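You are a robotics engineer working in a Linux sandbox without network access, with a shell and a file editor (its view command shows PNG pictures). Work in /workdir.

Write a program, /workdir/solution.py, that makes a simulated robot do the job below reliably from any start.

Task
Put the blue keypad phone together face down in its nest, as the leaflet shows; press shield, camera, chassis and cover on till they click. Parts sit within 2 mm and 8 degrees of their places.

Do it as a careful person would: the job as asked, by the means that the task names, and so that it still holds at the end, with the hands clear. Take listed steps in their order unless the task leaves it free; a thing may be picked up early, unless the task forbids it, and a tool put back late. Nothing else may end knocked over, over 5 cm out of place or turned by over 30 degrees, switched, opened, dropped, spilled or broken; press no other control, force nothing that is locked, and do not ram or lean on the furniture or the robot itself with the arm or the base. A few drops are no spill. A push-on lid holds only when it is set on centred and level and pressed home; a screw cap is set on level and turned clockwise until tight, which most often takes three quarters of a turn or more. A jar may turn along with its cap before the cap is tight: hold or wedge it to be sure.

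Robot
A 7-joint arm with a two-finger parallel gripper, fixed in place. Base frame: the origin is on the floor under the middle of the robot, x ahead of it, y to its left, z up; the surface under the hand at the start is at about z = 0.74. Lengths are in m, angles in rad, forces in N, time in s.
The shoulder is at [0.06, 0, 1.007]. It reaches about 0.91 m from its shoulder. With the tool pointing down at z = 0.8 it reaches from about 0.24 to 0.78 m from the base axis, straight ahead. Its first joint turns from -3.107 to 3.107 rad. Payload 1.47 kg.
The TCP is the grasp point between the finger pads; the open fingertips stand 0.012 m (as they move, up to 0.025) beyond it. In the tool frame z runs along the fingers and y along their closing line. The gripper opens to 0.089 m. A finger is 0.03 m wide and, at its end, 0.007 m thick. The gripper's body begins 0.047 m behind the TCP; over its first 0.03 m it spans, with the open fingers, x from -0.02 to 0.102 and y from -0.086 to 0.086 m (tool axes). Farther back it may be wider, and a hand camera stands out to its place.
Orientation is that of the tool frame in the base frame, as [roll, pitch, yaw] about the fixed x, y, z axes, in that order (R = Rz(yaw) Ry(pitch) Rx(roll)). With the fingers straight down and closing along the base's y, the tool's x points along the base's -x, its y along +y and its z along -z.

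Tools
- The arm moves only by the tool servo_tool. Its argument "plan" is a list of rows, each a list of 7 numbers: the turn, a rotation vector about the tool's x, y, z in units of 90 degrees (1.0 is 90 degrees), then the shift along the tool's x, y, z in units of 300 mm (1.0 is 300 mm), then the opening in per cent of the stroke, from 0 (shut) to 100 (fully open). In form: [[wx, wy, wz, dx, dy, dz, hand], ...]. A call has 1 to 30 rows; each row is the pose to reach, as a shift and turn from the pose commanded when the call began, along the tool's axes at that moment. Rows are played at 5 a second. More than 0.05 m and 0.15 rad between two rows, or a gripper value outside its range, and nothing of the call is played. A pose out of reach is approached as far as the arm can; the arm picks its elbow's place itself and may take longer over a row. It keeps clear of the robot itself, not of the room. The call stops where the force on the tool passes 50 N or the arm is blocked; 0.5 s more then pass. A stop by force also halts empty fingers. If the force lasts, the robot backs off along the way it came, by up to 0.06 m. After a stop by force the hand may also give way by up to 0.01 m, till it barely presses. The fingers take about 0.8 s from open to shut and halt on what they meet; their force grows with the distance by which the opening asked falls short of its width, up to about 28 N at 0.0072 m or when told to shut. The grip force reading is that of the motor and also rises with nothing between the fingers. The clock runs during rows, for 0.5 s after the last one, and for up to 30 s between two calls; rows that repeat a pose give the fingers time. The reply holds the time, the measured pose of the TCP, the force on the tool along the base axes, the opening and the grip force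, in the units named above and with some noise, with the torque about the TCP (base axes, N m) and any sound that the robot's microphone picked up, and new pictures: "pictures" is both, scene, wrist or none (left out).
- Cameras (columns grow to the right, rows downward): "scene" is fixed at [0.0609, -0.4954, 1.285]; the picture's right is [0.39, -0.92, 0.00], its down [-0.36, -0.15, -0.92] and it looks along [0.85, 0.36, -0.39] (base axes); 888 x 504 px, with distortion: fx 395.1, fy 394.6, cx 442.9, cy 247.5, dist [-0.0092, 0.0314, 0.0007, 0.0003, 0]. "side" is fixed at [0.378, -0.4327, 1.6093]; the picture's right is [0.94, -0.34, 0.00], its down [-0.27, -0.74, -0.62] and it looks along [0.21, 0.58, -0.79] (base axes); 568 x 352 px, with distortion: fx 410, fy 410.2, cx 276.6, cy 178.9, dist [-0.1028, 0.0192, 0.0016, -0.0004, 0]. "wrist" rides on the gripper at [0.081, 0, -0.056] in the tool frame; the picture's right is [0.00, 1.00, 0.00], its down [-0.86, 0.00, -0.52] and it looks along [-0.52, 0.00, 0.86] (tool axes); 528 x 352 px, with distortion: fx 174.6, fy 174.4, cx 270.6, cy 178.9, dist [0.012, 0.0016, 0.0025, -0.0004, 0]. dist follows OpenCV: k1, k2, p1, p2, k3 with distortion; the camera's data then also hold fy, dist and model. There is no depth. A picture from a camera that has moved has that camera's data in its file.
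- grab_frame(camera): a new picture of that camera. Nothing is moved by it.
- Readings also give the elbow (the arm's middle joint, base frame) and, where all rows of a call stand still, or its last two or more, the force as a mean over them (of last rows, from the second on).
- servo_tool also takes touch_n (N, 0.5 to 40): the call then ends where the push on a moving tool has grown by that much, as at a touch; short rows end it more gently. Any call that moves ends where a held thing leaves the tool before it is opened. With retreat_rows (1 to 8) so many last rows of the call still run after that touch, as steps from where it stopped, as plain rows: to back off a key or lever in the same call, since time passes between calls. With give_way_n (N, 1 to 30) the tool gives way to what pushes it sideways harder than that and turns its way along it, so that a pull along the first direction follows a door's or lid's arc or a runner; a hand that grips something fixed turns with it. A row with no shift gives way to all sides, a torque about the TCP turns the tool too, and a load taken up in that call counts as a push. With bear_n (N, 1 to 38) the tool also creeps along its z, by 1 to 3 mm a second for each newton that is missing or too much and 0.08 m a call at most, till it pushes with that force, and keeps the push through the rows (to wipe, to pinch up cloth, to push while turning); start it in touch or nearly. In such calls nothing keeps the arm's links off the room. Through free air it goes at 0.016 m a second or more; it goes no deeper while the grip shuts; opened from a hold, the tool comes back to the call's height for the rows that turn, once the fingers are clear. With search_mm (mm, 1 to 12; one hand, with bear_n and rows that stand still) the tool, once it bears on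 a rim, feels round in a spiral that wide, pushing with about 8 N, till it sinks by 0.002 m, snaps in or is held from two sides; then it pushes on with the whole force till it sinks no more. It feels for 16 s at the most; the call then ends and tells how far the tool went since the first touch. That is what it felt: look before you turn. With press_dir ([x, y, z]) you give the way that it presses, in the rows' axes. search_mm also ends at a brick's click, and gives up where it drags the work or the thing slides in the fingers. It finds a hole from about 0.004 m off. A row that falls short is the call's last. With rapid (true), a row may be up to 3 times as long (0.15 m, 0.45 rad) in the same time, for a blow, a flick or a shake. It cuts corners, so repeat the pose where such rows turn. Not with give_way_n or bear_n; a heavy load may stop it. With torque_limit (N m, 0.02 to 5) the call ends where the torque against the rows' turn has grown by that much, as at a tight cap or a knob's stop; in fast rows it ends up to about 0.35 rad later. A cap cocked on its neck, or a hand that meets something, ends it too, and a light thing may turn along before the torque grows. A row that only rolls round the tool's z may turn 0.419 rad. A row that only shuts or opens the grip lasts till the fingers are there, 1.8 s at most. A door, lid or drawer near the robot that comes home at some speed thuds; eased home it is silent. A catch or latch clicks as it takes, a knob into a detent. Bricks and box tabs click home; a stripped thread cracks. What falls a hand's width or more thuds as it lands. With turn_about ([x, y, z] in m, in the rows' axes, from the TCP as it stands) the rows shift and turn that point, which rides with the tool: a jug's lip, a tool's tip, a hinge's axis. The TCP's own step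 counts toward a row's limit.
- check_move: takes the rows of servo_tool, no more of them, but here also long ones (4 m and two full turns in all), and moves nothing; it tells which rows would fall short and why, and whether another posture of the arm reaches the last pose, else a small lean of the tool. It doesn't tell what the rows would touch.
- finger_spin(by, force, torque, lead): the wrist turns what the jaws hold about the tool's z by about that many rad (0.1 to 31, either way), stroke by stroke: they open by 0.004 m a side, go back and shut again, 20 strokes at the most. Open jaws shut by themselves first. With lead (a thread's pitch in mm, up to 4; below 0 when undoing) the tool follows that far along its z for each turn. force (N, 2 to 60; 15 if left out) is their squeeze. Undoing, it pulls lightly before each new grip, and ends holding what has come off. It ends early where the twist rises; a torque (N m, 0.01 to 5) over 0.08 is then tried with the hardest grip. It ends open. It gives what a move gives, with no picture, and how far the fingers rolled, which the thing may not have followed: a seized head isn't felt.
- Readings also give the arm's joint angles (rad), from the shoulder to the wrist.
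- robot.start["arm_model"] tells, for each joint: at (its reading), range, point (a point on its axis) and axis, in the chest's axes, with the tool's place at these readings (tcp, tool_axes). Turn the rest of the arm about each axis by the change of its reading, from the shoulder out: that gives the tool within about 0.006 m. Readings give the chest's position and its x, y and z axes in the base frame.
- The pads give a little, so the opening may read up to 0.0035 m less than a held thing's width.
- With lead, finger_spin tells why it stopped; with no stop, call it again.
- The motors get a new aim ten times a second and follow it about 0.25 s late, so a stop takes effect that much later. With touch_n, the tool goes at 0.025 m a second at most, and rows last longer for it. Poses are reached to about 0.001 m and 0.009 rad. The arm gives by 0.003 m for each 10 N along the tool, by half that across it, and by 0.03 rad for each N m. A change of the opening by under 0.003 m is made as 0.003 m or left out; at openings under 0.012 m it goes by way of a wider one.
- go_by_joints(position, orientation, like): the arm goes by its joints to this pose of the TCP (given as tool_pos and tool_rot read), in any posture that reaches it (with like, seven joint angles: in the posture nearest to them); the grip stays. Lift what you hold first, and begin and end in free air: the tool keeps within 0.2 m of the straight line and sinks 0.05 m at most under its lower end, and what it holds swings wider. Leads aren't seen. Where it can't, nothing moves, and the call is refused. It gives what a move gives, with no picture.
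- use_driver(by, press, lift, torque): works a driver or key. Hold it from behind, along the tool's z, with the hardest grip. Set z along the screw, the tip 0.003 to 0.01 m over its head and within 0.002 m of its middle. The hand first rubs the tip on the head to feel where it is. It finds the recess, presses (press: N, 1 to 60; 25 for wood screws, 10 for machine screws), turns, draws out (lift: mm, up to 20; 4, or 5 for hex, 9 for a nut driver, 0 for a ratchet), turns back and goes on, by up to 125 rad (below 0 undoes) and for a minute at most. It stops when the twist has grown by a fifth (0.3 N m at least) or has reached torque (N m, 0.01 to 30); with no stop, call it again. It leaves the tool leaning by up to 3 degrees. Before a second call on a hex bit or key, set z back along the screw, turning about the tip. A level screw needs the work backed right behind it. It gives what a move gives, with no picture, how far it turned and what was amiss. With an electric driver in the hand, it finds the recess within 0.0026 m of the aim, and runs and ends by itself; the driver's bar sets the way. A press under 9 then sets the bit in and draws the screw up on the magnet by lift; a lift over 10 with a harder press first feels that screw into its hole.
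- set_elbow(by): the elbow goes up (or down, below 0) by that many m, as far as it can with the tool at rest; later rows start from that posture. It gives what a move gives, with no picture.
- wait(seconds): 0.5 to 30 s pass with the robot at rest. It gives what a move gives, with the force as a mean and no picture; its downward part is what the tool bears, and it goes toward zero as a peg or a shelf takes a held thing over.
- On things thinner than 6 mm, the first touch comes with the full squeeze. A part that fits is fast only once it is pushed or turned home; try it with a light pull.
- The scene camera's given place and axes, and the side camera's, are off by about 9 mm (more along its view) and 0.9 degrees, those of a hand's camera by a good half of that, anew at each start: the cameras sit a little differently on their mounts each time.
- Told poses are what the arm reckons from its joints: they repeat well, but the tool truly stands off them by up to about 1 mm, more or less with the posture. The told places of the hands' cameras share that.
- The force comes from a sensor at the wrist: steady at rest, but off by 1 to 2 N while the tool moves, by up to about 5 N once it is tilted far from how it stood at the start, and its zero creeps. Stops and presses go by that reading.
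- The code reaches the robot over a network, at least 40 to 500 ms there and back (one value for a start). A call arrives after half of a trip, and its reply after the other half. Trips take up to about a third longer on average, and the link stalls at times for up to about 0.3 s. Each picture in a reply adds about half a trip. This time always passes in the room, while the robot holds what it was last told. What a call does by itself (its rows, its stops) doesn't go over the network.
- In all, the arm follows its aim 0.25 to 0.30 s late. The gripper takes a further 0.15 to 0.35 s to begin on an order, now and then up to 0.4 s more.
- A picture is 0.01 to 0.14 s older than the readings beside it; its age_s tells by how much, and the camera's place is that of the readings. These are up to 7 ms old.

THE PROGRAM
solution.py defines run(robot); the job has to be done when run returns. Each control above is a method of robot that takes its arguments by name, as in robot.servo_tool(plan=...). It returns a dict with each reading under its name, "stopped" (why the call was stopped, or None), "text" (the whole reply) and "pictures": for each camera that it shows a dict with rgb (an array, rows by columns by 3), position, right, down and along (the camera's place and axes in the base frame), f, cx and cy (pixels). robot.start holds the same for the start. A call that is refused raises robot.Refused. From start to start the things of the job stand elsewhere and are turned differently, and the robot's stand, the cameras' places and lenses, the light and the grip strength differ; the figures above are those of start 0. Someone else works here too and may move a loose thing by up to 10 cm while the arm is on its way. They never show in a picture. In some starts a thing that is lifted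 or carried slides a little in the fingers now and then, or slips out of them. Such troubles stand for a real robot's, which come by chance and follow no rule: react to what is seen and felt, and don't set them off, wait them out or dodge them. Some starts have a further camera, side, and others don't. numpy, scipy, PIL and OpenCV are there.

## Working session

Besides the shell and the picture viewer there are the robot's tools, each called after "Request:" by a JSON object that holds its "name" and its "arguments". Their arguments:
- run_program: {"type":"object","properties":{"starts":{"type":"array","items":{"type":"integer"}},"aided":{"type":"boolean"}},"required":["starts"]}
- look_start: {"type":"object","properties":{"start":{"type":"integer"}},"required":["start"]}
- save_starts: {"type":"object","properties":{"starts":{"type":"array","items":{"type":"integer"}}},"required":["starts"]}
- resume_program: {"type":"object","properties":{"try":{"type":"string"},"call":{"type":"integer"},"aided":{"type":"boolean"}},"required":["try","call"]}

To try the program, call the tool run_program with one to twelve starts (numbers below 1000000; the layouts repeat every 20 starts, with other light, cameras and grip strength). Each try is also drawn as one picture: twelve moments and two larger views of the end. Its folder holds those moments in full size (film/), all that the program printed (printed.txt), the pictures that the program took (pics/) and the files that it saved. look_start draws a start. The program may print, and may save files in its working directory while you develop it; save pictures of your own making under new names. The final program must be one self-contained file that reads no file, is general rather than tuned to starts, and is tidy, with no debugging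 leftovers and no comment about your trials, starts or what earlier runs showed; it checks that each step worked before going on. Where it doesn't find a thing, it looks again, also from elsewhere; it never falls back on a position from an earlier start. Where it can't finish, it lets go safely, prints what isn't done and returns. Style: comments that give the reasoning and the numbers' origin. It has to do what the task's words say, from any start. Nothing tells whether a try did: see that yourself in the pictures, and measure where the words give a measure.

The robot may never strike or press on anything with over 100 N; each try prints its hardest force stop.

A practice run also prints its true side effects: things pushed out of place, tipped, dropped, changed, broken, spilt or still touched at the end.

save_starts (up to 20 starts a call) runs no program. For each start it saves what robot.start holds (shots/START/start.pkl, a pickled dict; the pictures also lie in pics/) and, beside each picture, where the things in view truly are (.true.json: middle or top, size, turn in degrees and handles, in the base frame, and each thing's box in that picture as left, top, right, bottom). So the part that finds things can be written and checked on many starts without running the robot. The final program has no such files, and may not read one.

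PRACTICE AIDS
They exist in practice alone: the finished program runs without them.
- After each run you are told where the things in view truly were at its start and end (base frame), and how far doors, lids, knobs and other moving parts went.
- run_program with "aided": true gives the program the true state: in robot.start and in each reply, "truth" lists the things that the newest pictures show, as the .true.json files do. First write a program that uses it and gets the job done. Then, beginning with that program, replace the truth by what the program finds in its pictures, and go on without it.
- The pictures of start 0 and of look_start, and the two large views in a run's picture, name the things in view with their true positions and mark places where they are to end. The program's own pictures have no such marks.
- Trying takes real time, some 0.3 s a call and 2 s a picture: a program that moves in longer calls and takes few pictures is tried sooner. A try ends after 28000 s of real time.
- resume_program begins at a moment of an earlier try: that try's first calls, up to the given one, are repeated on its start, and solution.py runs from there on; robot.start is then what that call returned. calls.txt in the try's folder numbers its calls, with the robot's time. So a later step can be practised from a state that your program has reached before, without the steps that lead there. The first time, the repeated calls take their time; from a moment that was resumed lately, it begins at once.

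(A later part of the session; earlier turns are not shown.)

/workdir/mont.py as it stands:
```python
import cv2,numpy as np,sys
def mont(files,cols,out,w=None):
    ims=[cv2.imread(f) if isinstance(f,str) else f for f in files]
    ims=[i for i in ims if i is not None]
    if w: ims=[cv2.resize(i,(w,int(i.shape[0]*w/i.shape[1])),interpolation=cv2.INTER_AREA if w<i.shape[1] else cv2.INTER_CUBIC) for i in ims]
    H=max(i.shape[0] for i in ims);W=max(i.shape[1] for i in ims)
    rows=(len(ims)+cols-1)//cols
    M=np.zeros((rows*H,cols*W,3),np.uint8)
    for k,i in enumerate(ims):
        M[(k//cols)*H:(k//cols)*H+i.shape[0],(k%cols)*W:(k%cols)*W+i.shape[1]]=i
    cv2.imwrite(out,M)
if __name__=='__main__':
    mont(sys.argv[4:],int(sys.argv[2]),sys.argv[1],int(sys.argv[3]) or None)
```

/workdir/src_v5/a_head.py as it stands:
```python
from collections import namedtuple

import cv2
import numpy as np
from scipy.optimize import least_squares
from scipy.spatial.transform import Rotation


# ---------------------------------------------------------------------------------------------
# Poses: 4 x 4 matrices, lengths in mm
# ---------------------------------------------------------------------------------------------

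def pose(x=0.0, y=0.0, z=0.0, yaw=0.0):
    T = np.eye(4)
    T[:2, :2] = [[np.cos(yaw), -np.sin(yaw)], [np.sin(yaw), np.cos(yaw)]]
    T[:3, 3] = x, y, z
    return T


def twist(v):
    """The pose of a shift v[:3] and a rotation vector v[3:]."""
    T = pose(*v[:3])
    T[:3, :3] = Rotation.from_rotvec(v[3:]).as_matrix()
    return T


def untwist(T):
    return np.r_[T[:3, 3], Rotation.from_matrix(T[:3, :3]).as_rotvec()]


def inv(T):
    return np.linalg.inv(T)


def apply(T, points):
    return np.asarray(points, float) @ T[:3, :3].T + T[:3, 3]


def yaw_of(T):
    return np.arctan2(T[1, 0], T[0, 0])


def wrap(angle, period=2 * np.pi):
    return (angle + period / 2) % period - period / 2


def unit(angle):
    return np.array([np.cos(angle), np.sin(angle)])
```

```bash
cd /workdir && cat src/a_head.py src/b_shapes.py src/c_parts.py src/d_vision.py
```

```text
from collections import namedtuple
from contextlib import suppress

import cv2
import numpy as np
from scipy.optimize import least_squares
from scipy.spatial.transform import Rotation


# ---------------------------------------------------------------------------------------------
# Poses: 4 x 4 matrices, lengths in mm
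# ---------------------------------------------------------------------------------------------

def pose(x=0.0, y=0.0, z=0.0, yaw=0.0):
    T = np.eye(4)
    T[:2, :2] = [[np.cos(yaw), -np.sin(yaw)], [np.sin(yaw), np.cos(yaw)]]
    T[:3, 3] = x, y, z
    return T


def twist(v):
    """The pose of a shift v[:3] and a rotation vector v[3:]."""
    T = pose(*v[:3])
    T[:3, :3] = Rotation.from_rotvec(v[3:]).as_matrix()
    return T


def untwist(T):
    return np.r_[T[:3, 3], Rotation.from_matrix(T[:3, :3]).as_rotvec()]


def inv(T):
    return np.linalg.inv(T)


def apply(T, points):
    return np.asarray(points, float) @ T[:3, :3].T + T[:3, 3]


def yaw_of(T):
    return np.arctan2(T[1, 0], T[0, 0])


def wrap(angle, period=2 * np.pi):
    return (angle + period / 2) % period - period / 2


def unit(angle):
    return np.array([np.cos(angle), np.sin(angle)])


# ---------------------------------------------------------------------------------------------
# Drawings of the things: upright prisms and flat prints
# ---------------------------------------------------------------------------------------------

Solid = namedtuple('Solid', 'outlines z0 z1 top sides')


def rect(w, h, x=0.0, y=0.0, r=0.0):
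    """Counter-clockwise outline of a rectangle about (x, y) with corner radius r."""
    arc = np.linspace(0, np.pi / 2, 6) if r else [0.0]
    corners = [(1, 1), (-1, 1), (-1, -1), (1, -1)]
    return np.array([np.array([x + i * (w / 2 - r), y + j * (h / 2 - r)])
                     + r * unit(a + k * np.pi / 2) for k, (i, j) in enumerate(corners) for a in arc])


def disc(d, x=0.0, y=0.0):
    return rect(d, d, x, y, d / 2)


def arrow(w, h, x, y):
    """A triangle that points along +y from its base at y."""
    return np.array([[x - w / 2, y], [x + w / 2, y], [x, y + h]])


def dim(colour, by):
    return tuple(int(by * c) for c in colour)


def prism(outline, z0, z1, top, side=None, holes=()):
    """The walls of holes get less light than the outer ones."""
    side = side or dim(top, 0.8)
    return Solid([outline] + [hole[::-1] for hole in holes], z0, z1, top,
                 [side] + [dim(side, 0.5)] * len(holes))


def flat(outline, z, colour):
    return prism(outline, z, z, colour)

# The makers' sizes and prints, in mm, measured in rectified close-ups. A part's frame sits in the
# middle of its underside, y toward the phone's top end. Colours are as seen in white light.
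MAT, TABLE = (125, 125, 125), (75, 105, 125)
BLACK, RED, GOLD, STEEL = (45, 45, 45), (175, 60, 50), (190, 160, 105), (165, 165, 150)
BLUE, GREEN, CREAM, WHITE = (65, 95, 145), (50, 95, 65), (190, 185, 165), (205, 205, 195)
CORNERS = [(1, 1), (-1, 1), (-1, -1), (1, -1)]


def fence(w, h, x, y):
    """The low wall that rings a seat on the board."""
    return prism(rect(w + 1.4, h + 1.4, x, y), 1, 2.3, (52, 55, 52), (32, 32, 32), [rect(w, h, x, y)])


def corner_walls(w, h, y, length, thick, z0, z1, top, side):
    """Eight short walls at the corners of a seat of w by h."""
    walls = [(length, thick, (w - length) / 2, (h + thick) / 2),
             (thick, length, (w + thick) / 2, (h - length) / 2)]
    return [prism(rect(a, b, i * dx, y + j * dy), z0, z1, top, side)
            for i, j in CORNERS for a, b, dx, dy in walls]


def key_mat(length, rows, colour, arrow_y):
    return [prism(rect(42, length, r=2), 2.8, 4, colour), flat(arrow(4, 4, -6.2, arrow_y), 4, RED),
            *[flat(disc(3.2, x, y), 4, (55, 55, 55)) for x in (-12.5, 0, 12.5) for y in rows]]


NEST = [prism(rect(95.3, 167.4), -13.5, -8.6, (130, 135, 135), (70, 75, 75)),
        flat(arrow(18, 12, 0, 69.3), -8.6, RED),
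        *[flat(disc(6.8, 39.9 * i, 76 * j), -6.6, STEEL) for i, j in CORNERS],
        prism(rect(63.7, 129.6), -8.6, -0.3, CREAM, (130, 125, 110)),
        *corner_walls(55.8, 121.7, 0, 22.5, 3.5, -0.3, 3.6, (191, 186, 166), (130, 125, 110))]

SHELL_INSIDE = rect(49.2, 115.4, r=5.8)
KEY_HOLES = [rect(38.6, 12.5, 0, -5.5, 1), rect(38.6, 36.3, 0, -33, 1)]
DECK, WELL = rect(51.1, 117.7, r=7.2), rect(36, 52.6, 0, -9.2)
WINDOWS = [rect(28.3, 19.1, 0, -9.6), rect(13.2, 5.8, 0, 10.8)]
DRAWINGS = {
    'shell': [prism(rect(54, 120, r=8), 0, 2.8, BLUE, (66, 95, 145), [SHELL_INSIDE]),
              prism(rect(50.6, 116.6, r=6.5), 2.8, 5.8, BLUE, (66, 95, 145), [SHELL_INSIDE]),
              prism(SHELL_INSIDE, 0, 1.2, (55, 55, 55), None, KEY_HOLES),
              *[flat(hole, 0.2, (105, 105, 100)) for hole in KEY_HOLES],
              flat(rect(38.4, 38.3, 0, 25, 0.7), 1.2, (135, 150, 148)),
              flat(rect(11.8, 3.8, 0, 51.3), 1.2, (125, 120, 108))],
    'menu pad': key_mat(15, [0], (115, 170, 115), 1.7),
    'number pad': key_mat(39, [-14.55, -4.85, 4.85, 14.55], WHITE, 14.5),
    'earpiece': [prism(rect(16, 7), 0, 3, BLACK), flat(rect(6.3, 4.2, r=0.7), 3, (145, 145, 135)),
                 flat(rect(2.1, 2.8, -5.5), 3, GOLD), flat(rect(2.1, 2.8, 5.5), 3, GOLD)],
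    'screen': [prism(rect(41, 41), 0, 3, (190, 190, 180)), flat(arrow(6.4, 6, 0, 12), 3, RED),
               flat(rect(20, 11, 0, -14.4), 3, (200, 140, 50))],
    'board': [prism(rect(48, 113.6, r=5.5), 0, 1, GREEN),
              fence(11.5, 11.5, -15.1, 47.3), fence(10.5, 10.5, 0, 47.3),
              fence(11.5, 9.5, 15.1, 47.3), fence(23.4, 16.5, 0, -46.3),
              flat(rect(28.6, 14.6, 0, 27.2), 1, (45, 78, 55)), flat(rect(23, 16, 0, -46.3), 1, (45, 78, 55)),
              flat(rect(8.1, 8.1, 0, 47.3), 1, BLACK), flat(rect(9.3, 9.3, -6.7, 27.3), 1, BLACK),
              flat(rect(8, 6.9, 6.4, 27.3), 1, BLACK), flat(rect(25, 14.7, 0, -9), 1, BLACK),
              *[flat(rect(2.4, 3.4, x, y), 1, GOLD) for x in (-5.5, -0.8, 3.95) for y in (-6.2, -11.85)],
              prism(rect(11.2, 3.8, 0, 11.1), 1, 2.5, BLACK),
              *[flat(rect(2, 3.2, x, 11.1), 2.5, GOLD) for x in (-3.45, 0, 3.45)],
              *corner_walls(31.4, 17.4, 27.2, 5, 0.6, 1, 2.3, STEEL, STEEL),
              *corner_walls(26.5, 16.6, -9, 5, 0.6, 1, 2.6, STEEL, STEEL)],
    'camera': [prism(rect(9, 9), 0, 5, (58, 56, 58), (30, 30, 30)), flat(disc(6.4), 5, (60, 60, 68)),
               flat(disc(3.1), 5, (75, 85, 115))],
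    'shield': [prism(rect(30, 16), 0, 3, STEEL),
               *[flat(disc(1.3, x, y), 3, BLACK) for x in (-8.9, 0, 8.9) for y in (-3.9, 3.9)]],
    'motor': [prism(disc(10), 0, 4, (150, 148, 135)), flat(disc(7.6), 4, RED)],
    'torch': [prism(rect(10, 8), 0, 5, WHITE), flat(disc(5), 5, (165, 165, 150)),
              flat(disc(3), 5, (205, 185, 75))],
    'SIM': [prism(rect(25, 15), 0, 1, (225, 190, 50)), flat(rect(11, 4.4), 1, (150, 125, 35)),
            flat(np.array([[8.4, -7.2], [12.2, -7.2], [12.2, -3.4]]), 1, BLACK)],
    'speaker': [prism(rect(22, 15), 0, 4, BLACK), flat(rect(18.4, 11.3, r=5), 4, STEEL),
                flat(rect(14.8, 7.7, r=3.6), 4, (190, 125, 65))],
    'chassis': [prism(rect(53.7, 120, r=8), 0, 5.9, (150, 150, 145), (150, 150, 145), [DECK]),
                prism(DECK, 4.6, 7.5, (60, 60, 60), (60, 60, 60), [WELL]),
                prism(WELL, 3.8, 4.6, (50, 50, 50), None, WINDOWS),
                flat(WELL, 0.1, (70, 70, 70)),
                flat(rect(29.4, 11.6, 0, 26.2), 7.5, (230, 230, 215)),
                flat(rect(22, 6.5, 0, 26.2), 7.5, (165, 165, 155)),
                flat(rect(6.7, 6.7, 0, 47), 7.5, (25, 25, 25)),
                flat(rect(6.7, 5.8, 15.1, 47), 7.5, (25, 25, 25))],
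    'battery': [prism(rect(34, 50), 0, 5, (195, 195, 188), (110, 110, 110)),
                flat(rect(33.4, 9.9, 0, 19.85), 5, (62, 112, 102)),
                *[flat(rect(2.4, 4.5, x, 21.6), 5, GOLD) for x in (-3.7, 0, 3.7)],
                flat(rect(20.6, 4.7, 0, -17.7), 5, (115, 115, 110))],
    'cover': [prism(rect(53.8, 119.8, r=8.3), 1, 6, (58, 90, 145)),
              flat(rect(27.5, 12.5, 6.45, 46.9, 1.2), 6, (38, 38, 36)),
              flat(disc(6.4, 0, 46.9), 6, (58, 65, 82)), flat(disc(5.5, 14.8, 46.9), 6, (225, 218, 165)),
              *[flat(rect(17, 1.2, 0, y), 6, (70, 75, 90)) for y in (-43.4, -45.8, -48.2)]],
}

# ---------------------------------------------------------------------------------------------
# Seeing: draw a thing into a picture, and move it till drawing and picture agree
# ---------------------------------------------------------------------------------------------

FINE = 4            # drawings are made this much finer than the picture, then averaged down
LENS_BLUR = 0.7     # px; how soft an edge is in the hand camera's pictures

# How far a fit may stray from its first guess (mm and rad, along the thing's own axes).
FLAT = (10, 10, 0.01, 1e-4, 1e-4, 0.3)      # lies level at a known height
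LEVEL = (10, 10, 10, 1e-4, 1e-4, 0.3)       # lies level
FREE = (10, 10, 10, 0.2, 0.2, 0.3)

Fit = namedtuple('Fit', 'pose score seen info')


class View:
    """A picture, freed of lens distortion, with the camera's pose and the pixels it can trust."""

    def __init__(self, picture):
        self.K = np.array([[picture['f'], 0, picture['cx']],
                           [0, picture.get('fy', picture['f']), picture['cy']], [0, 0, 1.0]])
        h, w = picture['rgb'].shape[:2]
        u, v = cv2.initUndistortRectifyMap(self.K, np.array(picture.get('dist', [0.0] * 5), float),
                                           None, self.K, (w, h), cv2.CV_32FC1)
        self.rgb = cv2.remap(picture['rgb'].astype(np.float32), u, v, cv2.INTER_CUBIC,
                             borderMode=cv2.BORDER_REPLICATE)
        self.clear = ((u > 1) & (u < w - 2) & (v > 1) & (v < h - 2)).astype(np.uint8)
        axes = np.array([picture['right'], picture['down'], picture['along']], float).T
        self.told = pose(*(1000 * np.array(picture['position'], float)))
        self.told[:3, :3] = Rotation.from_matrix(axes).as_matrix()
        self.camera = self.told

    def project(self, T, points):
        """Pixels of points given in the frame T; what is behind the lens lands far outside."""
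        q = apply(inv(self.camera) @ T, points)
        return (q[:, :2] / np.maximum(q[:, 2:], 5.0)) * self.K.diagonal()[:2] + self.K[:2, 2]

    def hide(self, T, corners):
        """Distrust the pixels that a convex body covers."""
        hull = cv2.convexHull(np.round(self.project(T, corners) * 16).astype(np.int32))
        cv2.fillConvexPoly(self.clear, hull, 0, shift=4)

    def plan(self, T, size, scale):
        """The picture as a map of the plane z = 0 of T, `scale` mm a pixel, and its valid part."""
        w, h = (int(round(s / scale)) for s in size)
        to_plane = np.array([[scale, 0, -scale * (w - 1) / 2], [0, -scale, scale * (h - 1) / 2],
                             [0, 0, 0], [0, 0, 1]])
        H = self.K @ (inv(self.camera) @ T)[:3] @ to_plane
        flags = cv2.INTER_LINEAR | cv2.WARP_INVERSE_MAP
        ahead = H[2, 0] * np.arange(w) + H[2, 1] * np.arange(h)[:, None] + H[2, 2] > 0
        valid = cv2.warpPerspective(self.clear * 255, H, (w, h), flags=flags) > 250
        return cv2.warpPerspective(self.rgb, H, (w, h), flags=flags), valid & ahead


def draw(view, things, box):
    """Paints things [(solids, pose)] from the bottom up into the pixel box (u0, v0, u1, v1).

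    Gives a fine image of face numbers, and for each number (thing's index, colour, height).
    Going up slab by slab hides what is hidden, as the camera is above all of them.
    """
    u0, v0, u1, v1 = box
    image = np.zeros(((v1 - v0) * FINE, (u1 - u0) * FINE), np.uint8)
    faces = {None: 0}
    eyes = [apply(inv(T), view.camera[:3, 3])[:2] for _, T in things]

    def pixels(T, outline, z):
        uv = view.project(T, np.c_[outline, np.full(len(outline), z)])
        return np.round(((uv - (u0, v0) + 0.5) * FINE - 0.5) * 16).astype(np.int32)

    def number(*face):
        return faces.setdefault(face, len(faces))

    solids = [(i, T, s) for i, (group, T) in enumerate(things) for s in group]
    levels = sorted({round(T[2, 3] + z, 1) for _, T, s in solids for z in (s.z0, s.z1)})
    for below, level in zip([-np.inf] + levels, levels):
        tops = []
        for i, T, s in solids:
            foot, head = round(T[2, 3] + s.z0, 1), round(T[2, 3] + s.z1, 1)
            if foot <= below and level <= head:
                za, zb = s.z0 + below - foot, s.z1 + level - head
                for o, side in zip(s.outlines, s.sides):
                    edge, sight = np.roll(o, -1, 0) - o, eyes[i] - o
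                    facing = edge[:, 1] * sight[:, 0] > edge[:, 0] * sight[:, 1]
                    a, b = pixels(T, o, za), pixels(T, o, zb)
                    n = number(i, side, (s.z0 + s.z1) / 2)
                    for quad in np.stack([a, np.roll(a, -1, 0), np.roll(b, -1, 0), b], 1)[facing]:
                        cv2.fillConvexPoly(image, quad, n, shift=4)
            if head == level:
                tops.append(([pixels(T, o, s.z1) for o in s.outlines], number(i, s.top, s.z1)))
        for outlines, n in tops:
            cv2.fillPoly(image, outlines, n, shift=4)
    return image, list(faces)[1:]


def blur(image, sigma):
    return cv2.GaussianBlur(image, (0, 0), sigma).reshape(image.shape)


def corners_of(solids):
    return np.vstack([np.c_[s.outlines[0], np.full(len(s.outlines[0]), z)]
                      for s in solids for z in (s.z0, s.z1)])


def compare(view, solids, T, ground, others, sigma):
    """Compares a picture with the drawing of a thing before the colour `ground`, among `others`.

    Light and colour cast are unknown, so each face's colour is fitted, and only edges are compared
    (a band-pass at `sigma` px), which leaves out soft shadows. Gives the normal equations for a
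    better pose, the edges' correlation under the drawing's own colours, and the share in view.
    """
    corners = corners_of(solids)
    uv = view.project(T, corners)
    size, margin = view.clear.shape[::-1], int(3 * sigma + 5)
    u0, v0 = np.clip(uv.min(0) - margin, 0, size).astype(int)
    u1, v1 = np.clip(uv.max(0) + margin, 0, size).astype(int)
    unseen = np.zeros((6, 6)), np.zeros(6), 0.0, 0.0
    if min(u1 - u0, v1 - v0) < 2 * margin:
        return unseen
    fine, faces = draw(view, [(solids, T), *others], (u0, v0, u1, v1))

    def share(numbers):
        table = np.zeros(256, np.uint8)
        table[numbers] = 255
        small = cv2.resize(cv2.LUT(fine, table), (u1 - u0, v1 - v0), interpolation=cv2.INTER_AREA)
        return small.astype(np.float32) / 255

    paints = {ground: [0]}
    for n, (_, colour, _) in enumerate(faces, 1):
        paints.setdefault(colour, []).append(n)
    own = share([n for n, face in enumerate(faces, 1) if face[0] == 0]) > 0
    clear = view.clear[v0:v1, u0:u1].astype(np.float32)
    reach = 2 * int(1.5 * sigma + 2) + 1
    near = (cv2.dilate(own.astype(np.uint8), np.ones((reach, reach))) > 0) & (clear > 0)
    if near.sum() < 40:
        return unseen
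    weights = [blur(clear, s)[..., None] + 1e-4 for s in (sigma, 2 * sigma + 1.5)]

    def edges(image):
        image = image * clear[..., None]
        return blur(image, sigma) / weights[0] - blur(image, 2 * sigma + 1.5) / weights[1]

    picture = view.rgb[v0:v1, u0:u1]
    shares = blur(np.dstack([share(numbers) for numbers in paints.values()]), LENS_BLUR)
    drawn = np.array(list(paints), np.float32)
    drawn *= picture[near].mean(0) / (shares[near] @ drawn).mean(0)
    basis = edges(shares)
    A, b = basis[near], edges(picture)[near]
    expected = A @ drawn
    # Far from the right pose, free colours could fit by swapping light and dark, so the coarse
    # steps keep close to the drawing's own.
    stiff = np.diag(0.1 / sigma + max(sigma - 1, 0) * np.square(A).sum(0))
    colours = drawn + np.linalg.solve(A.T @ A + stiff, A.T @ (b - expected))
    model = basis @ colours.astype(np.float32)
    error = b - model[near]

    # How each pixel's point on the thing moves in the picture with each of the six freedoms.
    heights = np.full(256, -99, np.float32)
    heights[1:len(faces) + 1] = [z if i == 0 else -99 for i, _, z in faces]
    height = heights[fine[FINE // 2::FINE, FINE // 2::FINE]]
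    height = np.maximum(cv2.dilate(height, np.ones((3, 3))), corners[:, 2].min())[near]
    v, u = np.nonzero(near)
    rays = np.c_[u + u0, v + v0, np.ones(len(u))] @ inv(view.K).T
    eye = inv(T) @ view.camera
    depth = (height - eye[2, 3]) / (rays @ eye[2, :3])
    points = apply(eye, rays * depth[:, None])
    du, dv = (np.gradient(model, axis=k)[near] * view.K[1 - k, 1 - k] for k in (1, 0))
    slope = np.stack([du, dv, -du * rays[:, :1] - dv * rays[:, 1:2]], -1) @ eye[:3, :3].T
    slope /= -depth[:, None, None]
    J = np.concatenate([slope, np.cross(points[:, None], slope)], -1).reshape(-1, 6)

    # Large errors are edges that the drawing lacks, and count less. Neighbouring pixels and the
    # three colours share their errors, about ten to one.
    miss = np.linalg.norm(error, axis=1)
    trust = np.repeat(1 / (1 + (miss / (4 * np.median(miss) + 1e-3)) ** 2), 3)
    trust /= 10 * np.mean(miss ** 2) + 1e-3
    score = (expected * b).sum() / np.sqrt((expected ** 2).sum() * (b ** 2).sum() + 1e-9)
    hull = cv2.convexHull((uv - (u0, v0)).astype(np.float32))
    inside = cv2.fillConvexPoly(np.zeros_like(clear), hull.astype(np.int32), 1)
    seen = min(1.0, (inside * clear).sum() / cv2.contourArea(hull))
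    return J.T @ (J * trust[:, None]), J.T @ (trust * error.ravel()), float(score), float(seen)


def fit(views, solids, guess, ground, others=(), spread=FLAT, coarse=2.5):
    """Refines a pose in all views at once; makes good an error of about twice `coarse` px."""
    T, prior, corners = guess, np.diag(1 / np.square(spread)), corners_of(solids[:1])
    for sigma in [s for s in (7.0, 4.0, 2.5, 1.5) if s <= coarse] + [0.7]:
        for _ in range(6):
            H, g, scores, seen = zip(*(compare(view, solids, T, ground, others, sigma) for view in views))
            step = twist(np.linalg.solve(sum(H) + prior, sum(g) + prior @ untwist(inv(T) @ guess)))
            T = T @ step
            if np.abs(apply(step, corners) - corners).max() < 0.05 * sigma ** 1.5:
                break
    return Fit(T, np.dot(scores, seen) / (sum(seen) + 1e-9), max(seen), sum(H))


def search(view, solids, ground, around, radius, turn=np.pi, count=3):
    """The likeliest poses of a thing within `radius` mm and `turn` rad of the pose `around`.

    The thing's plan is slid over the picture's plan, both in the logarithm of brightness: there
    light and colour cast drop out, and the contrast of an edge can be matched too.
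    """
    corners = corners_of(solids)
    half, top = np.linalg.norm(corners[:, :2], axis=1).max(), max(s.z1 for s in solids)
    scale = max(half / 22, 0.7)
    n = int(half / scale) + 4
    side = 2 * (n + int(radius / scale)) + 1
    plan, valid = view.plan(around @ pose(z=top), (side * scale,) * 2, scale / 2)
    plan, valid = (cv2.resize(a.astype(np.float32), (side, side), interpolation=cv2.INTER_AREA)
                   for a in (plan, valid))
    if not valid.any():
        return []

    def edges(image, weight):
        image = np.log(np.maximum(image, 0) + 0.1 * image[weight > 0].mean()) * weight[..., None]
        sharp, soft = (blur(image, s) / (blur(weight, s)[..., None] + 1e-4) for s in (1, 3))
        band = (sharp - soft) * weight[..., None]
        return band - 0.5 * band.mean(2, keepdims=True)     # shadows change brightness, not hue

    plan = edges(plan, valid)
    energy = np.square(plan).sum(2)
    found = []
    for yaw in np.linspace(-turn, turn, 2 * int(turn * half / scale / 3) + 1) if turn else [0.0]:
        image = np.full(((2 * n + 1) * FINE,) * 2 + (3,), ground, np.float32)
        for s in sorted(solids, key=lambda s: s.z1):
            outlines = [(o @ pose(yaw=yaw)[:2, :2].T * (1, -1) / scale + n + 0.5) * FINE - 0.5
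                        for o in s.outlines]
            cv2.fillPoly(image, [np.round(16 * o).astype(np.int32) for o in outlines], s.top, shift=4)
        image = cv2.resize(image, (2 * n + 1,) * 2, interpolation=cv2.INTER_AREA)
        area = cv2.dilate((np.abs(image - ground).sum(2) > 1).astype(np.float32), np.ones((5, 5)))
        pattern = edges(image, np.ones_like(area)) * area[..., None]
        match = 2 * cv2.matchTemplate(plan, pattern, cv2.TM_CCORR) / (
            cv2.matchTemplate(energy, area, cv2.TM_CCORR) + np.square(pattern).sum())
        for _ in range(count):
            _, best, _, (u, v) = cv2.minMaxLoc(match)
            cv2.circle(match, (u, v), n // 2, -1, -1)
            x, y = (np.array([u, v]) + n - side // 2) * (scale, -scale)
            found.append((best, x, y, yaw))
    chosen = []
    for best, x, y, yaw in sorted(found, reverse=True):
        if all(np.hypot(x - a, y - b) > half / 2 or abs(wrap(yaw - c)) > 0.6 for _, a, b, c in chosen):
            chosen.append((best, x, y, yaw))
    return [(best, around @ pose(x, y, 0, yaw)) for best, x, y, yaw in chosen[:count]]
```

```bash
cd /workdir && cat x_rub.py x_cfg.py z_dev.py build.py ed.py; ls
```

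```text
import pickle,glob
RUN,NAME,VARS=RUBCFG
def run(robot):
    robot=Spy(robot)
    job=Assembly(robot);arm=job.arm
    s=pickle.load(open(f'/workdir/runs/{RUN}/states.pkl','rb'))[NAME]
    job.__dict__.update(s['job']);arm.mount,arm.mount_error=s['arm']['mount'],s['arm']['mount_error']
    job.seat=job.seat_of(NAME);grip=grip_on(NAME,0,0)
    for k,(kind,force,over,tilt) in enumerate(VARS+[(0,0,0,0)]):
        T=job.inspect(NAME,grip)
        h=job.pat(NAME,T@pose(*PARTS[NAME].pats[-1]))-np.median(job.levels);arm.rise(8)
        print('state',D(job.seat,T)[[0,1,5]],'pat %.2f'%h,truth(NAME)[-30:],'shell',D(job.nest,job.placed['shell'])[[0,1,5]])
        if not force or h<0.4: break
        d=T[:3,0]
        # toe of a tilted hand at x=start
        start={'rub':-14,'gap':-22.0,'wall':-23.8}[kind]
        toe=T@pose(start,0,6.5)
        P=toe@twist([0,0,0,0,-tilt,0])@pose(15,0,tip(0))@hand(0)
        job.travel(above(P,3),0);arm.land(P,0.2,1);arm.feel(5,1.5,0.6)
        tp=lambda:apply(inv(T)@arm.tool,(-15,0,tip(0)))
        fs=['%.1f z%.1f'%(tp()[0],tp()[2])]
        for i in range(int(over/2)):
            arm.play([pose(*(t*2*d))@arm.aim for t in (.25,.5,.75,1,1)],bear_n=force,press_dir=(-arm.aim[2,:3]).tolist())
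            fs.append('| %.1f z%.1f %.1f/%.1f'%(tp()[0],tp()[2],arm.force@d,arm.force[2]))
        print(kind,force,over,tilt,*fs)
        arm.rise(8)
RUBCFG=('029_start90','menu pad',[('rub',8,12,0.15),('gap',3,6,0.35),('wall',2,8,0.35)])
import pickle,time
np.set_printoptions(linewidth=250,suppress=True,precision=2,legacy='1.25')
def fmt(a):
    if isinstance(a,np.ndarray) and a.shape==(4,4):
        return '[%.2f %.2f %.2f %.2f°]'%(*a[:3,3],np.degrees(yaw_of(a)))
    if isinstance(a,(float,np.floating)): return '%.2f'%a
    if isinstance(a,tuple): return '('+' '.join(map(fmt,a))+')'
    return str(a)
NC=[0]
LOGF=open('log.txt','w')
def log(*a): print('#%d'%NC[0],*map(fmt,a),file=LOGF,flush=True)
def D(A,B): return untwist(inv(A)@B)*[1,1,1,57.3,57.3,57.3]
NAMES={'shell':'blue front shell','number pad':'white number pad','menu pad':'green menu pad','screen':'small screen module','earpiece':'black earpiece','board':'long green board','camera':'square camera','shield':'steel board shield','motor':'coin motor','torch':'white torch module','SIM':'yellow sim card','speaker':'ringer speaker','chassis':'rear chassis','battery':'small grey battery','cover':'blue battery cover'}
TRUTH={}
def truth(n):
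    t=TRUTH.get(NAMES[n])
    return '' if t is None else 'TRUE %s yaw %s tilt %s z %s'%([round(1000*c) for c in t['centre'][:2]],t.get('yaw'),t.get('tilt'),[round(1000*c) for c in t.get('foot_top_z',[])])
def sounds(r):
    return [l for l in r['text'].split('\n') if not l.split(':')[0] in ('time','tool_pos','tool_rot','contact_force','moment','opening','grip_force','joint angles','elbow','chest position','chest axes','mean force','stops so far',"joints allow a turn about the tool's z of",'truth') and len(l)<300]
def show(tag,views,things):
    ims=[]
    for v in views:
        uv=v.project(things[0][1],corners_of(things[0][0]));h,w=v.clear.shape
        u0,v0=np.clip(uv.min(0)-22,0,(w,h)).astype(int);u1,v1=np.clip(uv.max(0)+22,0,(w,h)).astype(int)
        if min(u1-u0,v1-v0)<8: continue
        fine,_=draw(v,things,(u0,v0,u1,v1))
        im=cv2.resize(v.rgb[v0:v1,u0:u1],None,fx=FINE,fy=FINE,interpolation=cv2.INTER_CUBIC)
        im=(255*np.clip(im/255*1.2,0,1)**0.65).astype(np.uint8)[:,:,::-1].copy()
        e=(fine!=np.roll(fine,1,0))|(fine!=np.roll(fine,1,1));im[e]=im[e]//2+np.array((127,0,127),np.uint8)
        c=cv2.resize(v.clear[v0:v1,u0:u1],None,fx=FINE,fy=FINE,interpolation=cv2.INTER_NEAREST);im[(c!=np.roll(c,1,0))|(c!=np.roll(c,1,1))]=(0,255,255)
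        ims.append(im)
    for k,im in enumerate(ims): cv2.imwrite('ov_%03d_%s%d.jpg'%(NC[0],tag.replace(' ','-'),k),im,[1,92])
_read=Arm.read
def read(self,reply):
    _read(self,reply)
    if reply['stopped'] and 'as was asked' not in str(reply['stopped']): log('STOP',reply['stopped'])
Arm.read=read
VIEWS=[]
_look=Arm.look
def look(self,*a,**k):
    v=_look(self,*a,**k)
    VIEWS.append(dict(call=NC[0],pic={**LAST[0],'rgb':cv2.imencode('.png',LAST[0]['rgb'])[1]},tool=v.tool,X=self.mount_error,opening=self.opening,args=(a,k),mount=self.mount))
    return v
Arm.look=look
LAST=[None]
JOB=[None];SEEN={};NOW=[None]
def monitor(ts):
    j=JOB[0]
    if j is None: return
    by={t['name']:t for t in ts}
    sh=TRUTH.get(NAMES['shell'])
    for n,full in NAMES.items():
        t=by.get(full)
        if t is None or n==NOW[0] and j.load: continue
        p=np.array(t['centre'])*1000
        if n in j.placed and n!='shell':
            if NAMES['shell'] not in by: continue
            p=apply(inv(pose(*(np.array(sh['centre'][:2])*1000),754,np.radians(sh['yaw']))),p);key=n+'*'
        else: key=n
        cur=np.r_[p,t.get('tilt',0)]
        if key in SEEN and np.abs(cur-SEEN[key]).max()>1.8 and n!=NOW[0]: log('  !! MOVED',key,SEEN[key],'->',cur);SEEN[key]=cur
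        if key not in SEEN or n==NOW[0]: SEEN[key]=cur
class Spy:
    def __init__(s,r): s._r=r; s.start=r.start; s.Refused=r.Refused
    def __getattr__(s,n):
        f=getattr(s._r,n)
        def g(**k):
            NC[0]+=1; o=f(**k)
            if n=='grab_frame': LAST[0]=o['pictures'][k['camera']]
            if n!='grab_frame' and [l for l in sounds(o) if not l.startswith('stopped')]: log('   TEXT',[l for l in sounds(o) if not l.startswith('stopped')])
            for t in o.get('truth') or []: TRUTH[t['name']]=t
            if n=='grab_frame': monitor(o.get('truth') or [])
            return o
        return g
_install=Assembly.install
STATES={}
def install(self,name):
    a=self.arm
    STATES[name]=dict(call=NC[0],job={k:pickle.loads(pickle.dumps(v)) for k,v in self.__dict__.items() if k!='arm'},arm={k:getattr(a,k) for k in ('aim','asked','mount','mount_error')})
    log('#### INSTALL',name,'t=%d cpu=%d'%(a.reply.get('time',0),time.process_time()),[l for l in a.reply['text'].split('\n') if l.startswith('joint angles')],D(a.aim,a.tool))
    JOB[0]=self;NOW[0]=name
    return _install(self,name)
Assembly.install=install
_run=run
def run(robot):
    try: _run(Spy(robot))
    finally: log('END',' '.join('%s%s'%(k,v.round().astype(int).tolist()) for k,v in SEEN.items() if k[-1]=='*').replace(' ',''));pickle.dump(VIEWS,open('views.pkl','wb'));pickle.dump(STATES,open('states.pkl','wb'))
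import glob,sys,re
fs=sorted(glob.glob('/workdir/src/[a-y]_*.py'))
text='\n\n'.join(open(f).read().strip('\n')+'\n' for f in fs)
if sys.argv[1:]:
    text+=''.join('\n'+open('/workdir/'+a).read() for a in sys.argv[1:])
else:
    text=''.join(l for l in text.splitlines(True) if not re.match(r'\s*(log|show)\(',l))
open('/workdir/solution.py','w').write(text)
compile(text,'s','exec');print('built',len(text.splitlines()),'lines',sys.argv[1:])
def sub(p,a,b):
    p='/workdir/src/'+p
    s=open(p).read();assert s.count(a)==1,(p,a,s.count(a));open(p,'w').write(s.replace(a,b))
X012.npy
X14.npy
bias.py
build.py
cmp.py
dev.py
dev2.py
dp.py
dr.py
e1.py
e2.py
ed.py
first.py
geo.py
lib0.py
mont.py
nests.pkl
o3.txt
old_vision.py
pics
r1.py
r2.py
r3.py
r4.py
refine.py
runs
shots
sl.py
sm.sh
solution.py
src
src_v1
src_v2
src_v3
src_v4
src_v5
st.py
start0
survey.py
survey2.py
t1.py
t10.py
t11.py
t12.py
t13.py
t14.py
t15.py
t16.py
t17.py
t18.py
t19.py
t2.py
t3.py
t4.py
t5.py
t6.py
t7.py
t8.py
t9.py
v
x_cfg.py
x_deep.py
x_depth.py
x_drop.py
x_exp.py
x_land.py
x_peek.py
x_probe.py
x_rub.py
z_dev.py
z_names.py
```

```bash
cd /workdir && ls -t *.py | head -8; cat t19.py; cat dev2.py; cat st.py
```

```text
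t8.py
solution.py
x_cfg.py
x_rub.py
x_probe.py
bias.py
cmp.py
first.py
from dev2 import *
j=ST('018_start39','chassis');v=V('018_start39',566)
j2=ST('018_start39','shell')
T=j2.spots['chassis']
a=gridded(v,T@pose(30,40,0),(260,260),0.33,10,1.0,1.0)
j3=ST('018_start36','camera');v=V('018_start36',244)
b=gridded(v,j3.spots['camera'],(200,200),0.25,10,1.3,0.8)
row([a,b])
import pickle,glob,sys,time,types
for f in sorted(glob.glob('/workdir/src/[a-y]_*.py')): exec(open(f).read())
from mont import mont
np.set_printoptions(linewidth=200,suppress=True,precision=2,legacy='1.25')
def P(a): return '[%.2f %.2f %.2f %.2f°]'%(*a[:3,3],np.degrees(yaw_of(a)))
def D(A,B): return untwist(inv(A)@B)*[1,1,1,57.3,57.3,57.3]
_c={}
def recs(run):
    if run not in _c: _c[run]={r['call']:r for r in pickle.load(open((glob.glob(f'/workdir/runs/{run}/views.pkl')+glob.glob(f'/workdir/runs/{run}*/views.pkl'))[0],'rb'))}
    return _c[run]
def V(run,call,X=None,**kw):
    r=recs(run)[call]
    if r['pic']['rgb'].ndim<3: r['pic']['rgb']=cv2.imdecode(r['pic']['rgb'],1)
    a=Arm.__new__(Arm); a.robot=types.SimpleNamespace(grab_frame=lambda camera:{'pictures':{'wrist':r['pic']}})
    a.mount=r['mount'];a.mount_error=r['X'] if X is None else X;a.opening=r['opening'];a.tool=r['tool']
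    return a.look(*r['args'][0],**{**r['args'][1],**kw})
def overlay(v,things,m=22,z=4,gain=1.2,full=False):
    uv=v.project(things[0][1],corners_of(things[0][0]));h,w=v.clear.shape
    u0,v0=np.clip(uv.min(0)-m,0,(w,h)).astype(int);u1,v1=np.clip(uv.max(0)+m,0,(w,h)).astype(int)
    if full: u0,v0,u1,v1=0,0,w,h
    fine,_=draw(v,things,(u0,v0,u1,v1))
    im=cv2.resize(v.rgb[v0:v1,u0:u1],None,fx=FINE,fy=FINE,interpolation=cv2.INTER_CUBIC)
    im=(255*np.clip(im/255*gain,0,1)**0.65).astype(np.uint8)[:,:,::-1].copy()
    e=(fine!=np.roll(fine,1,0))|(fine!=np.roll(fine,1,1));im[e]=im[e]//2+np.array((127,0,127),np.uint8)
    c=cv2.resize(v.clear[v0:v1,u0:u1],None,fx=FINE,fy=FINE,interpolation=cv2.INTER_NEAREST);im[(c!=np.roll(c,1,0))|(c!=np.roll(c,1,1))]=(0,255,255)
    return im if z==FINE else cv2.resize(im,None,fx=z/FINE,fy=z/FINE,interpolation=cv2.INTER_AREA)
def gridded(v,T,size,scale=0.15,step=10,gain=1.2,gam=0.6):
    w,h=(int(round(s/scale)) for s in size)
    tp=np.array([[scale,0,-scale*(w-1)/2],[0,-scale,scale*(h-1)/2],[0,0,0],[0,0,1]])
    H=v.K@(inv(v.camera)@T)[:3]@tp
    im=cv2.warpPerspective(v.rgb,H,(w,h),flags=cv2.INTER_CUBIC|cv2.WARP_INVERSE_MAP)
    im=np.clip(255*np.clip(im/255*gain,0,1)**gam,0,255).astype(np.uint8)[:,:,::-1].copy()
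    if step:
      for x in np.arange(-200,200,step):
        for y in np.arange(-200,200,step):
            u,vv=int(round((w-1)/2+x/scale)),int(round((h-1)/2-y/scale))
            if 0<=u<w and 0<=vv<h: cv2.drawMarker(im,(u,vv),(255,0,255) if x or y else (0,255,255),cv2.MARKER_CROSS,5 if x and y else 11)
    return im
def row(ims,out='/tmp/m.png',maxw=1800):
    rows=[[]];x=0
    for i in ims:
        if x+i.shape[1]>maxw and rows[-1]: rows.append([]);x=0
        rows[-1].append(i);x+=i.shape[1]+4
    R=[]
    for r in rows:
        H=max(i.shape[0] for i in r);R.append(np.hstack([cv2.copyMakeBorder(i,0,H-i.shape[0]+4,0,4,0) for i in r]))
    W=max(r.shape[1] for r in R)
    cv2.imwrite(out,np.vstack([cv2.copyMakeBorder(r,0,0,0,W-r.shape[1],0) for r in R]))
def tag(im,t): 
    im=im.copy();cv2.putText(im,t,(3,14),0,0.5,(0,0,0),3);cv2.putText(im,t,(3,14),0,0.5,(0,255,0),1);return im
def log(*a): print(*[P(x) if isinstance(x,np.ndarray) and x.shape==(4,4) else (round(x,2) if isinstance(x,float) else x) for x in a])
def show(*a): pass
def truth(n): return ''
def ST(run,name):
    s=pickle.load(open(f'/workdir/runs/{run}/states.pkl','rb'))[name]
    j=Assembly.__new__(Assembly);j.__dict__.update(s['job']);j.arm=types.SimpleNamespace(**s['arm']);j.call=s['call'];return j
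import re,sys,glob,numpy as np
from collections import defaultdict
A=defaultdict(lambda:defaultdict(list))
for d in sorted(sum([glob.glob(f'runs/{a}*') for a in sys.argv[1:]],[])):
    name=None;ev=[];mx=0
    for l in open(d+'/log.txt'):
        m=re.search(r'INSTALL (.*) t=',l)
        if m: name=m.group(1)
        m=re.search(r'spot (.*?) (\d\.\d\d) .* next (\S+)',l)
        if m: A[m.group(1)]['spot'].append(float(m.group(2)));A[m.group(1)]['next'].append(float(m.group(3)))
        m=re.search(r'== (.*?) (\d\S*) ',l)
        if m: A[name]['close'].append(float(m.group(2)))
        m=re.search(r'located (\S+) (\S+)',l)
        if m: A[name]['slant'].append(float(m.group(2)))
        m=re.search(r'RESULT (\S+) \[.*?\] (\S+)',l)
        if m: A[name]['seat'].append(float(m.group(1)));A[name]['off'].append(float(m.group(2)))
        m=re.search(r'PAT (\S+) (\S+)',l)
        if m: A[name]['pat'].append(float(m.group(1))-float(m.group(2)))
        m=re.search(r'whole (\S+)',l)
        if m: A[name]['whole'].append(float(m.group(1)))
        m=re.search(r'press (\d+) ',l)
        if m: F=int(m.group(1))
        if 'CLICK' in l: A[name]['F'].append(F)
        m=re.search(r'(before release).*TRUE \[(-?\d+), (-?\d+)\] yaw (\S+) tilt (\S+) z \[(\d+), (\d+)\] \[(\S+) (\S+) (\S+) (\S+)°',l)
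        if m:
            x,y,yaw,tilt,z0,z1,X,Y,Z,W=map(float,m.groups()[1:])
            if max(abs(x-X),abs(y-Y),abs(z0-Z))>2: ev.append('SLIDE %s (%.0f %.0f %.0f t%d)'%(name,x-X,y-Y,z0-Z,tilt))
        if ('!!' in l and 'MOVED' not in l) or 'STOP' in l or 'hover False' in l or 'CLICK False' in l or ('MOVED' in l and '*' not in l): ev.append('%s:%s'%(name,' '.join(l.split())[:60]))
    print(d[5:],*ev,sep=' | ')
for n,a in A.items():
    print('%-10s'%n,'spot>=%.2f next<=%.2f close>=%.2f slant>=%.2f seat>=%.2f whole>=%.2f off %.2f/%.2f pat %.2f..%.2f'%(min(a['spot']),max(a['next']),min(a['close']),min(a['slant']),min(a['seat']),min(a['whole'] or [0]),np.median(a['off']),max(a['off']),min(a['pat']),max(a['pat'])),sorted(a['F']) or '')
```

```bash
cd /workdir && cat t8.py; cat runs/033*/printed.txt | head -20
```

```text
from dev2 import *
import re,os,copy
from collections import defaultdict
from multiprocessing import Pool
def one(run):
    out=[];name=None;first={}
    for l in open(f'runs/{run}/log.txt'):
        m=re.search(r'INSTALL (.*) t=',l)
        if m: name=m.group(1)
        m=re.match(r'#(\d+)\s+whole \S+ \S+ \[(.*?)\]',l)
        if m and name not in first: first[name]=int(m.group(1)),list(map(float,m.group(2).split()))
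    for name,(call,w) in first.items():
        j=ST(run,name);v=V(run,call);carrier=PARTS[name].carrier
        shell=j.placed['shell'];W=shell@pose(w[0],w[1],0,np.radians(w[2]))
        j.placed={n:W@inv(shell)@P for n,P in j.placed.items()}
        T=j.placed[carrier];later=list(PARTS)[list(PARTS).index(carrier)+1:]
        for n,P in j.placed.items():
            if n in later: v.hide(P,corners_of(seated(n))*(1,1,1)+np.sign(corners_of(seated(n)))*(0.7,0.7,0))
        f=fit([v],seated(carrier),T,*j.scene(carrier,T),(1,1,1e-3,1e-4,1e-4,0.01),0)
        s=pose(*PARTS[name].seat)
        sd=np.sqrt(np.diag(inv(f.info+np.diag(1/np.square((1,1,1e-3,1e-4,1e-4,0.01))))))[[0,1,5]]*(1,1,57)
        out.append((name,run,*D(T@s,f.pose@s)[[0,1,5]],f.score,*sd))
    return out
if __name__=='__main__':
    runs=[os.path.basename(d) for d in sorted(glob.glob('runs/021_*')+glob.glob('runs/029_*'))]
    R=defaultdict(list)
    with Pool(2) as p:
        for o in p.map(one,runs):
            for r in o: R[r[0]].append(r)
    for n,rs in R.items():
        a=np.array([r[2:] for r in rs]);med=np.median(a,0);sd=1.48*np.median(abs(a-med),0)
        print('%-11s'%n,'med',med[:3],'sd',sd[:3],'score',a[:,3].min().round(2),'formal',med[4:],[(r[1][-2:],*np.round(r[2:4],1)) for r in rs if abs(np.array(r[2:4])-med[:2]).max()>0.45])
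state [-1.67 -0.15  1.74] pat 1.03  yaw -88.0 tilt 2 z [754, 760] shell [ 0.11  0.32 -0.05]
rub 8 12 0.15 -14.0 z5.1 | -13.9 z4.8 -3.8/8.9 | -13.5 z4.9 -4.4/8.0 | -12.1 z4.6 -5.1/7.5 | -9.5 z4.7 -4.8/7.3 | -7.6 z4.6 -5.1/7.4 | -5.9 z4.4 -5.6/8.9
state [-1.47  0.    1.81] pat 0.91  yaw -88.0 tilt 2 z [754, 760] shell [ 0.02  0.48 -0.07]
gap 3 6 0.35 -22.0 z3.4 | -21.0 z2.8 -2.9/4.0 | -18.3 z2.8 -2.9/2.5 | -18.1 z2.8 -4.2/2.9
state [3.14 0.21 0.72] pat 1.04  yaw -91.0 tilt 2 z [754, 760] shell [ 0.55 -0.1  -0.27]
wall 2 8 0.35 -23.8 z2.8 | -23.7 z2.7 -3.4/2.6 | -21.6 z3.6 -4.1/2.5 | -18.6 z3.7 -1.8/2.6 | -15.4 z4.0 -0.3/2.0
state [2.97 0.36 0.3 ] pat 1.27  yaw -90.0 tilt 2 z [754, 760] shell [ 0.53 -0.04 -0.28]
```

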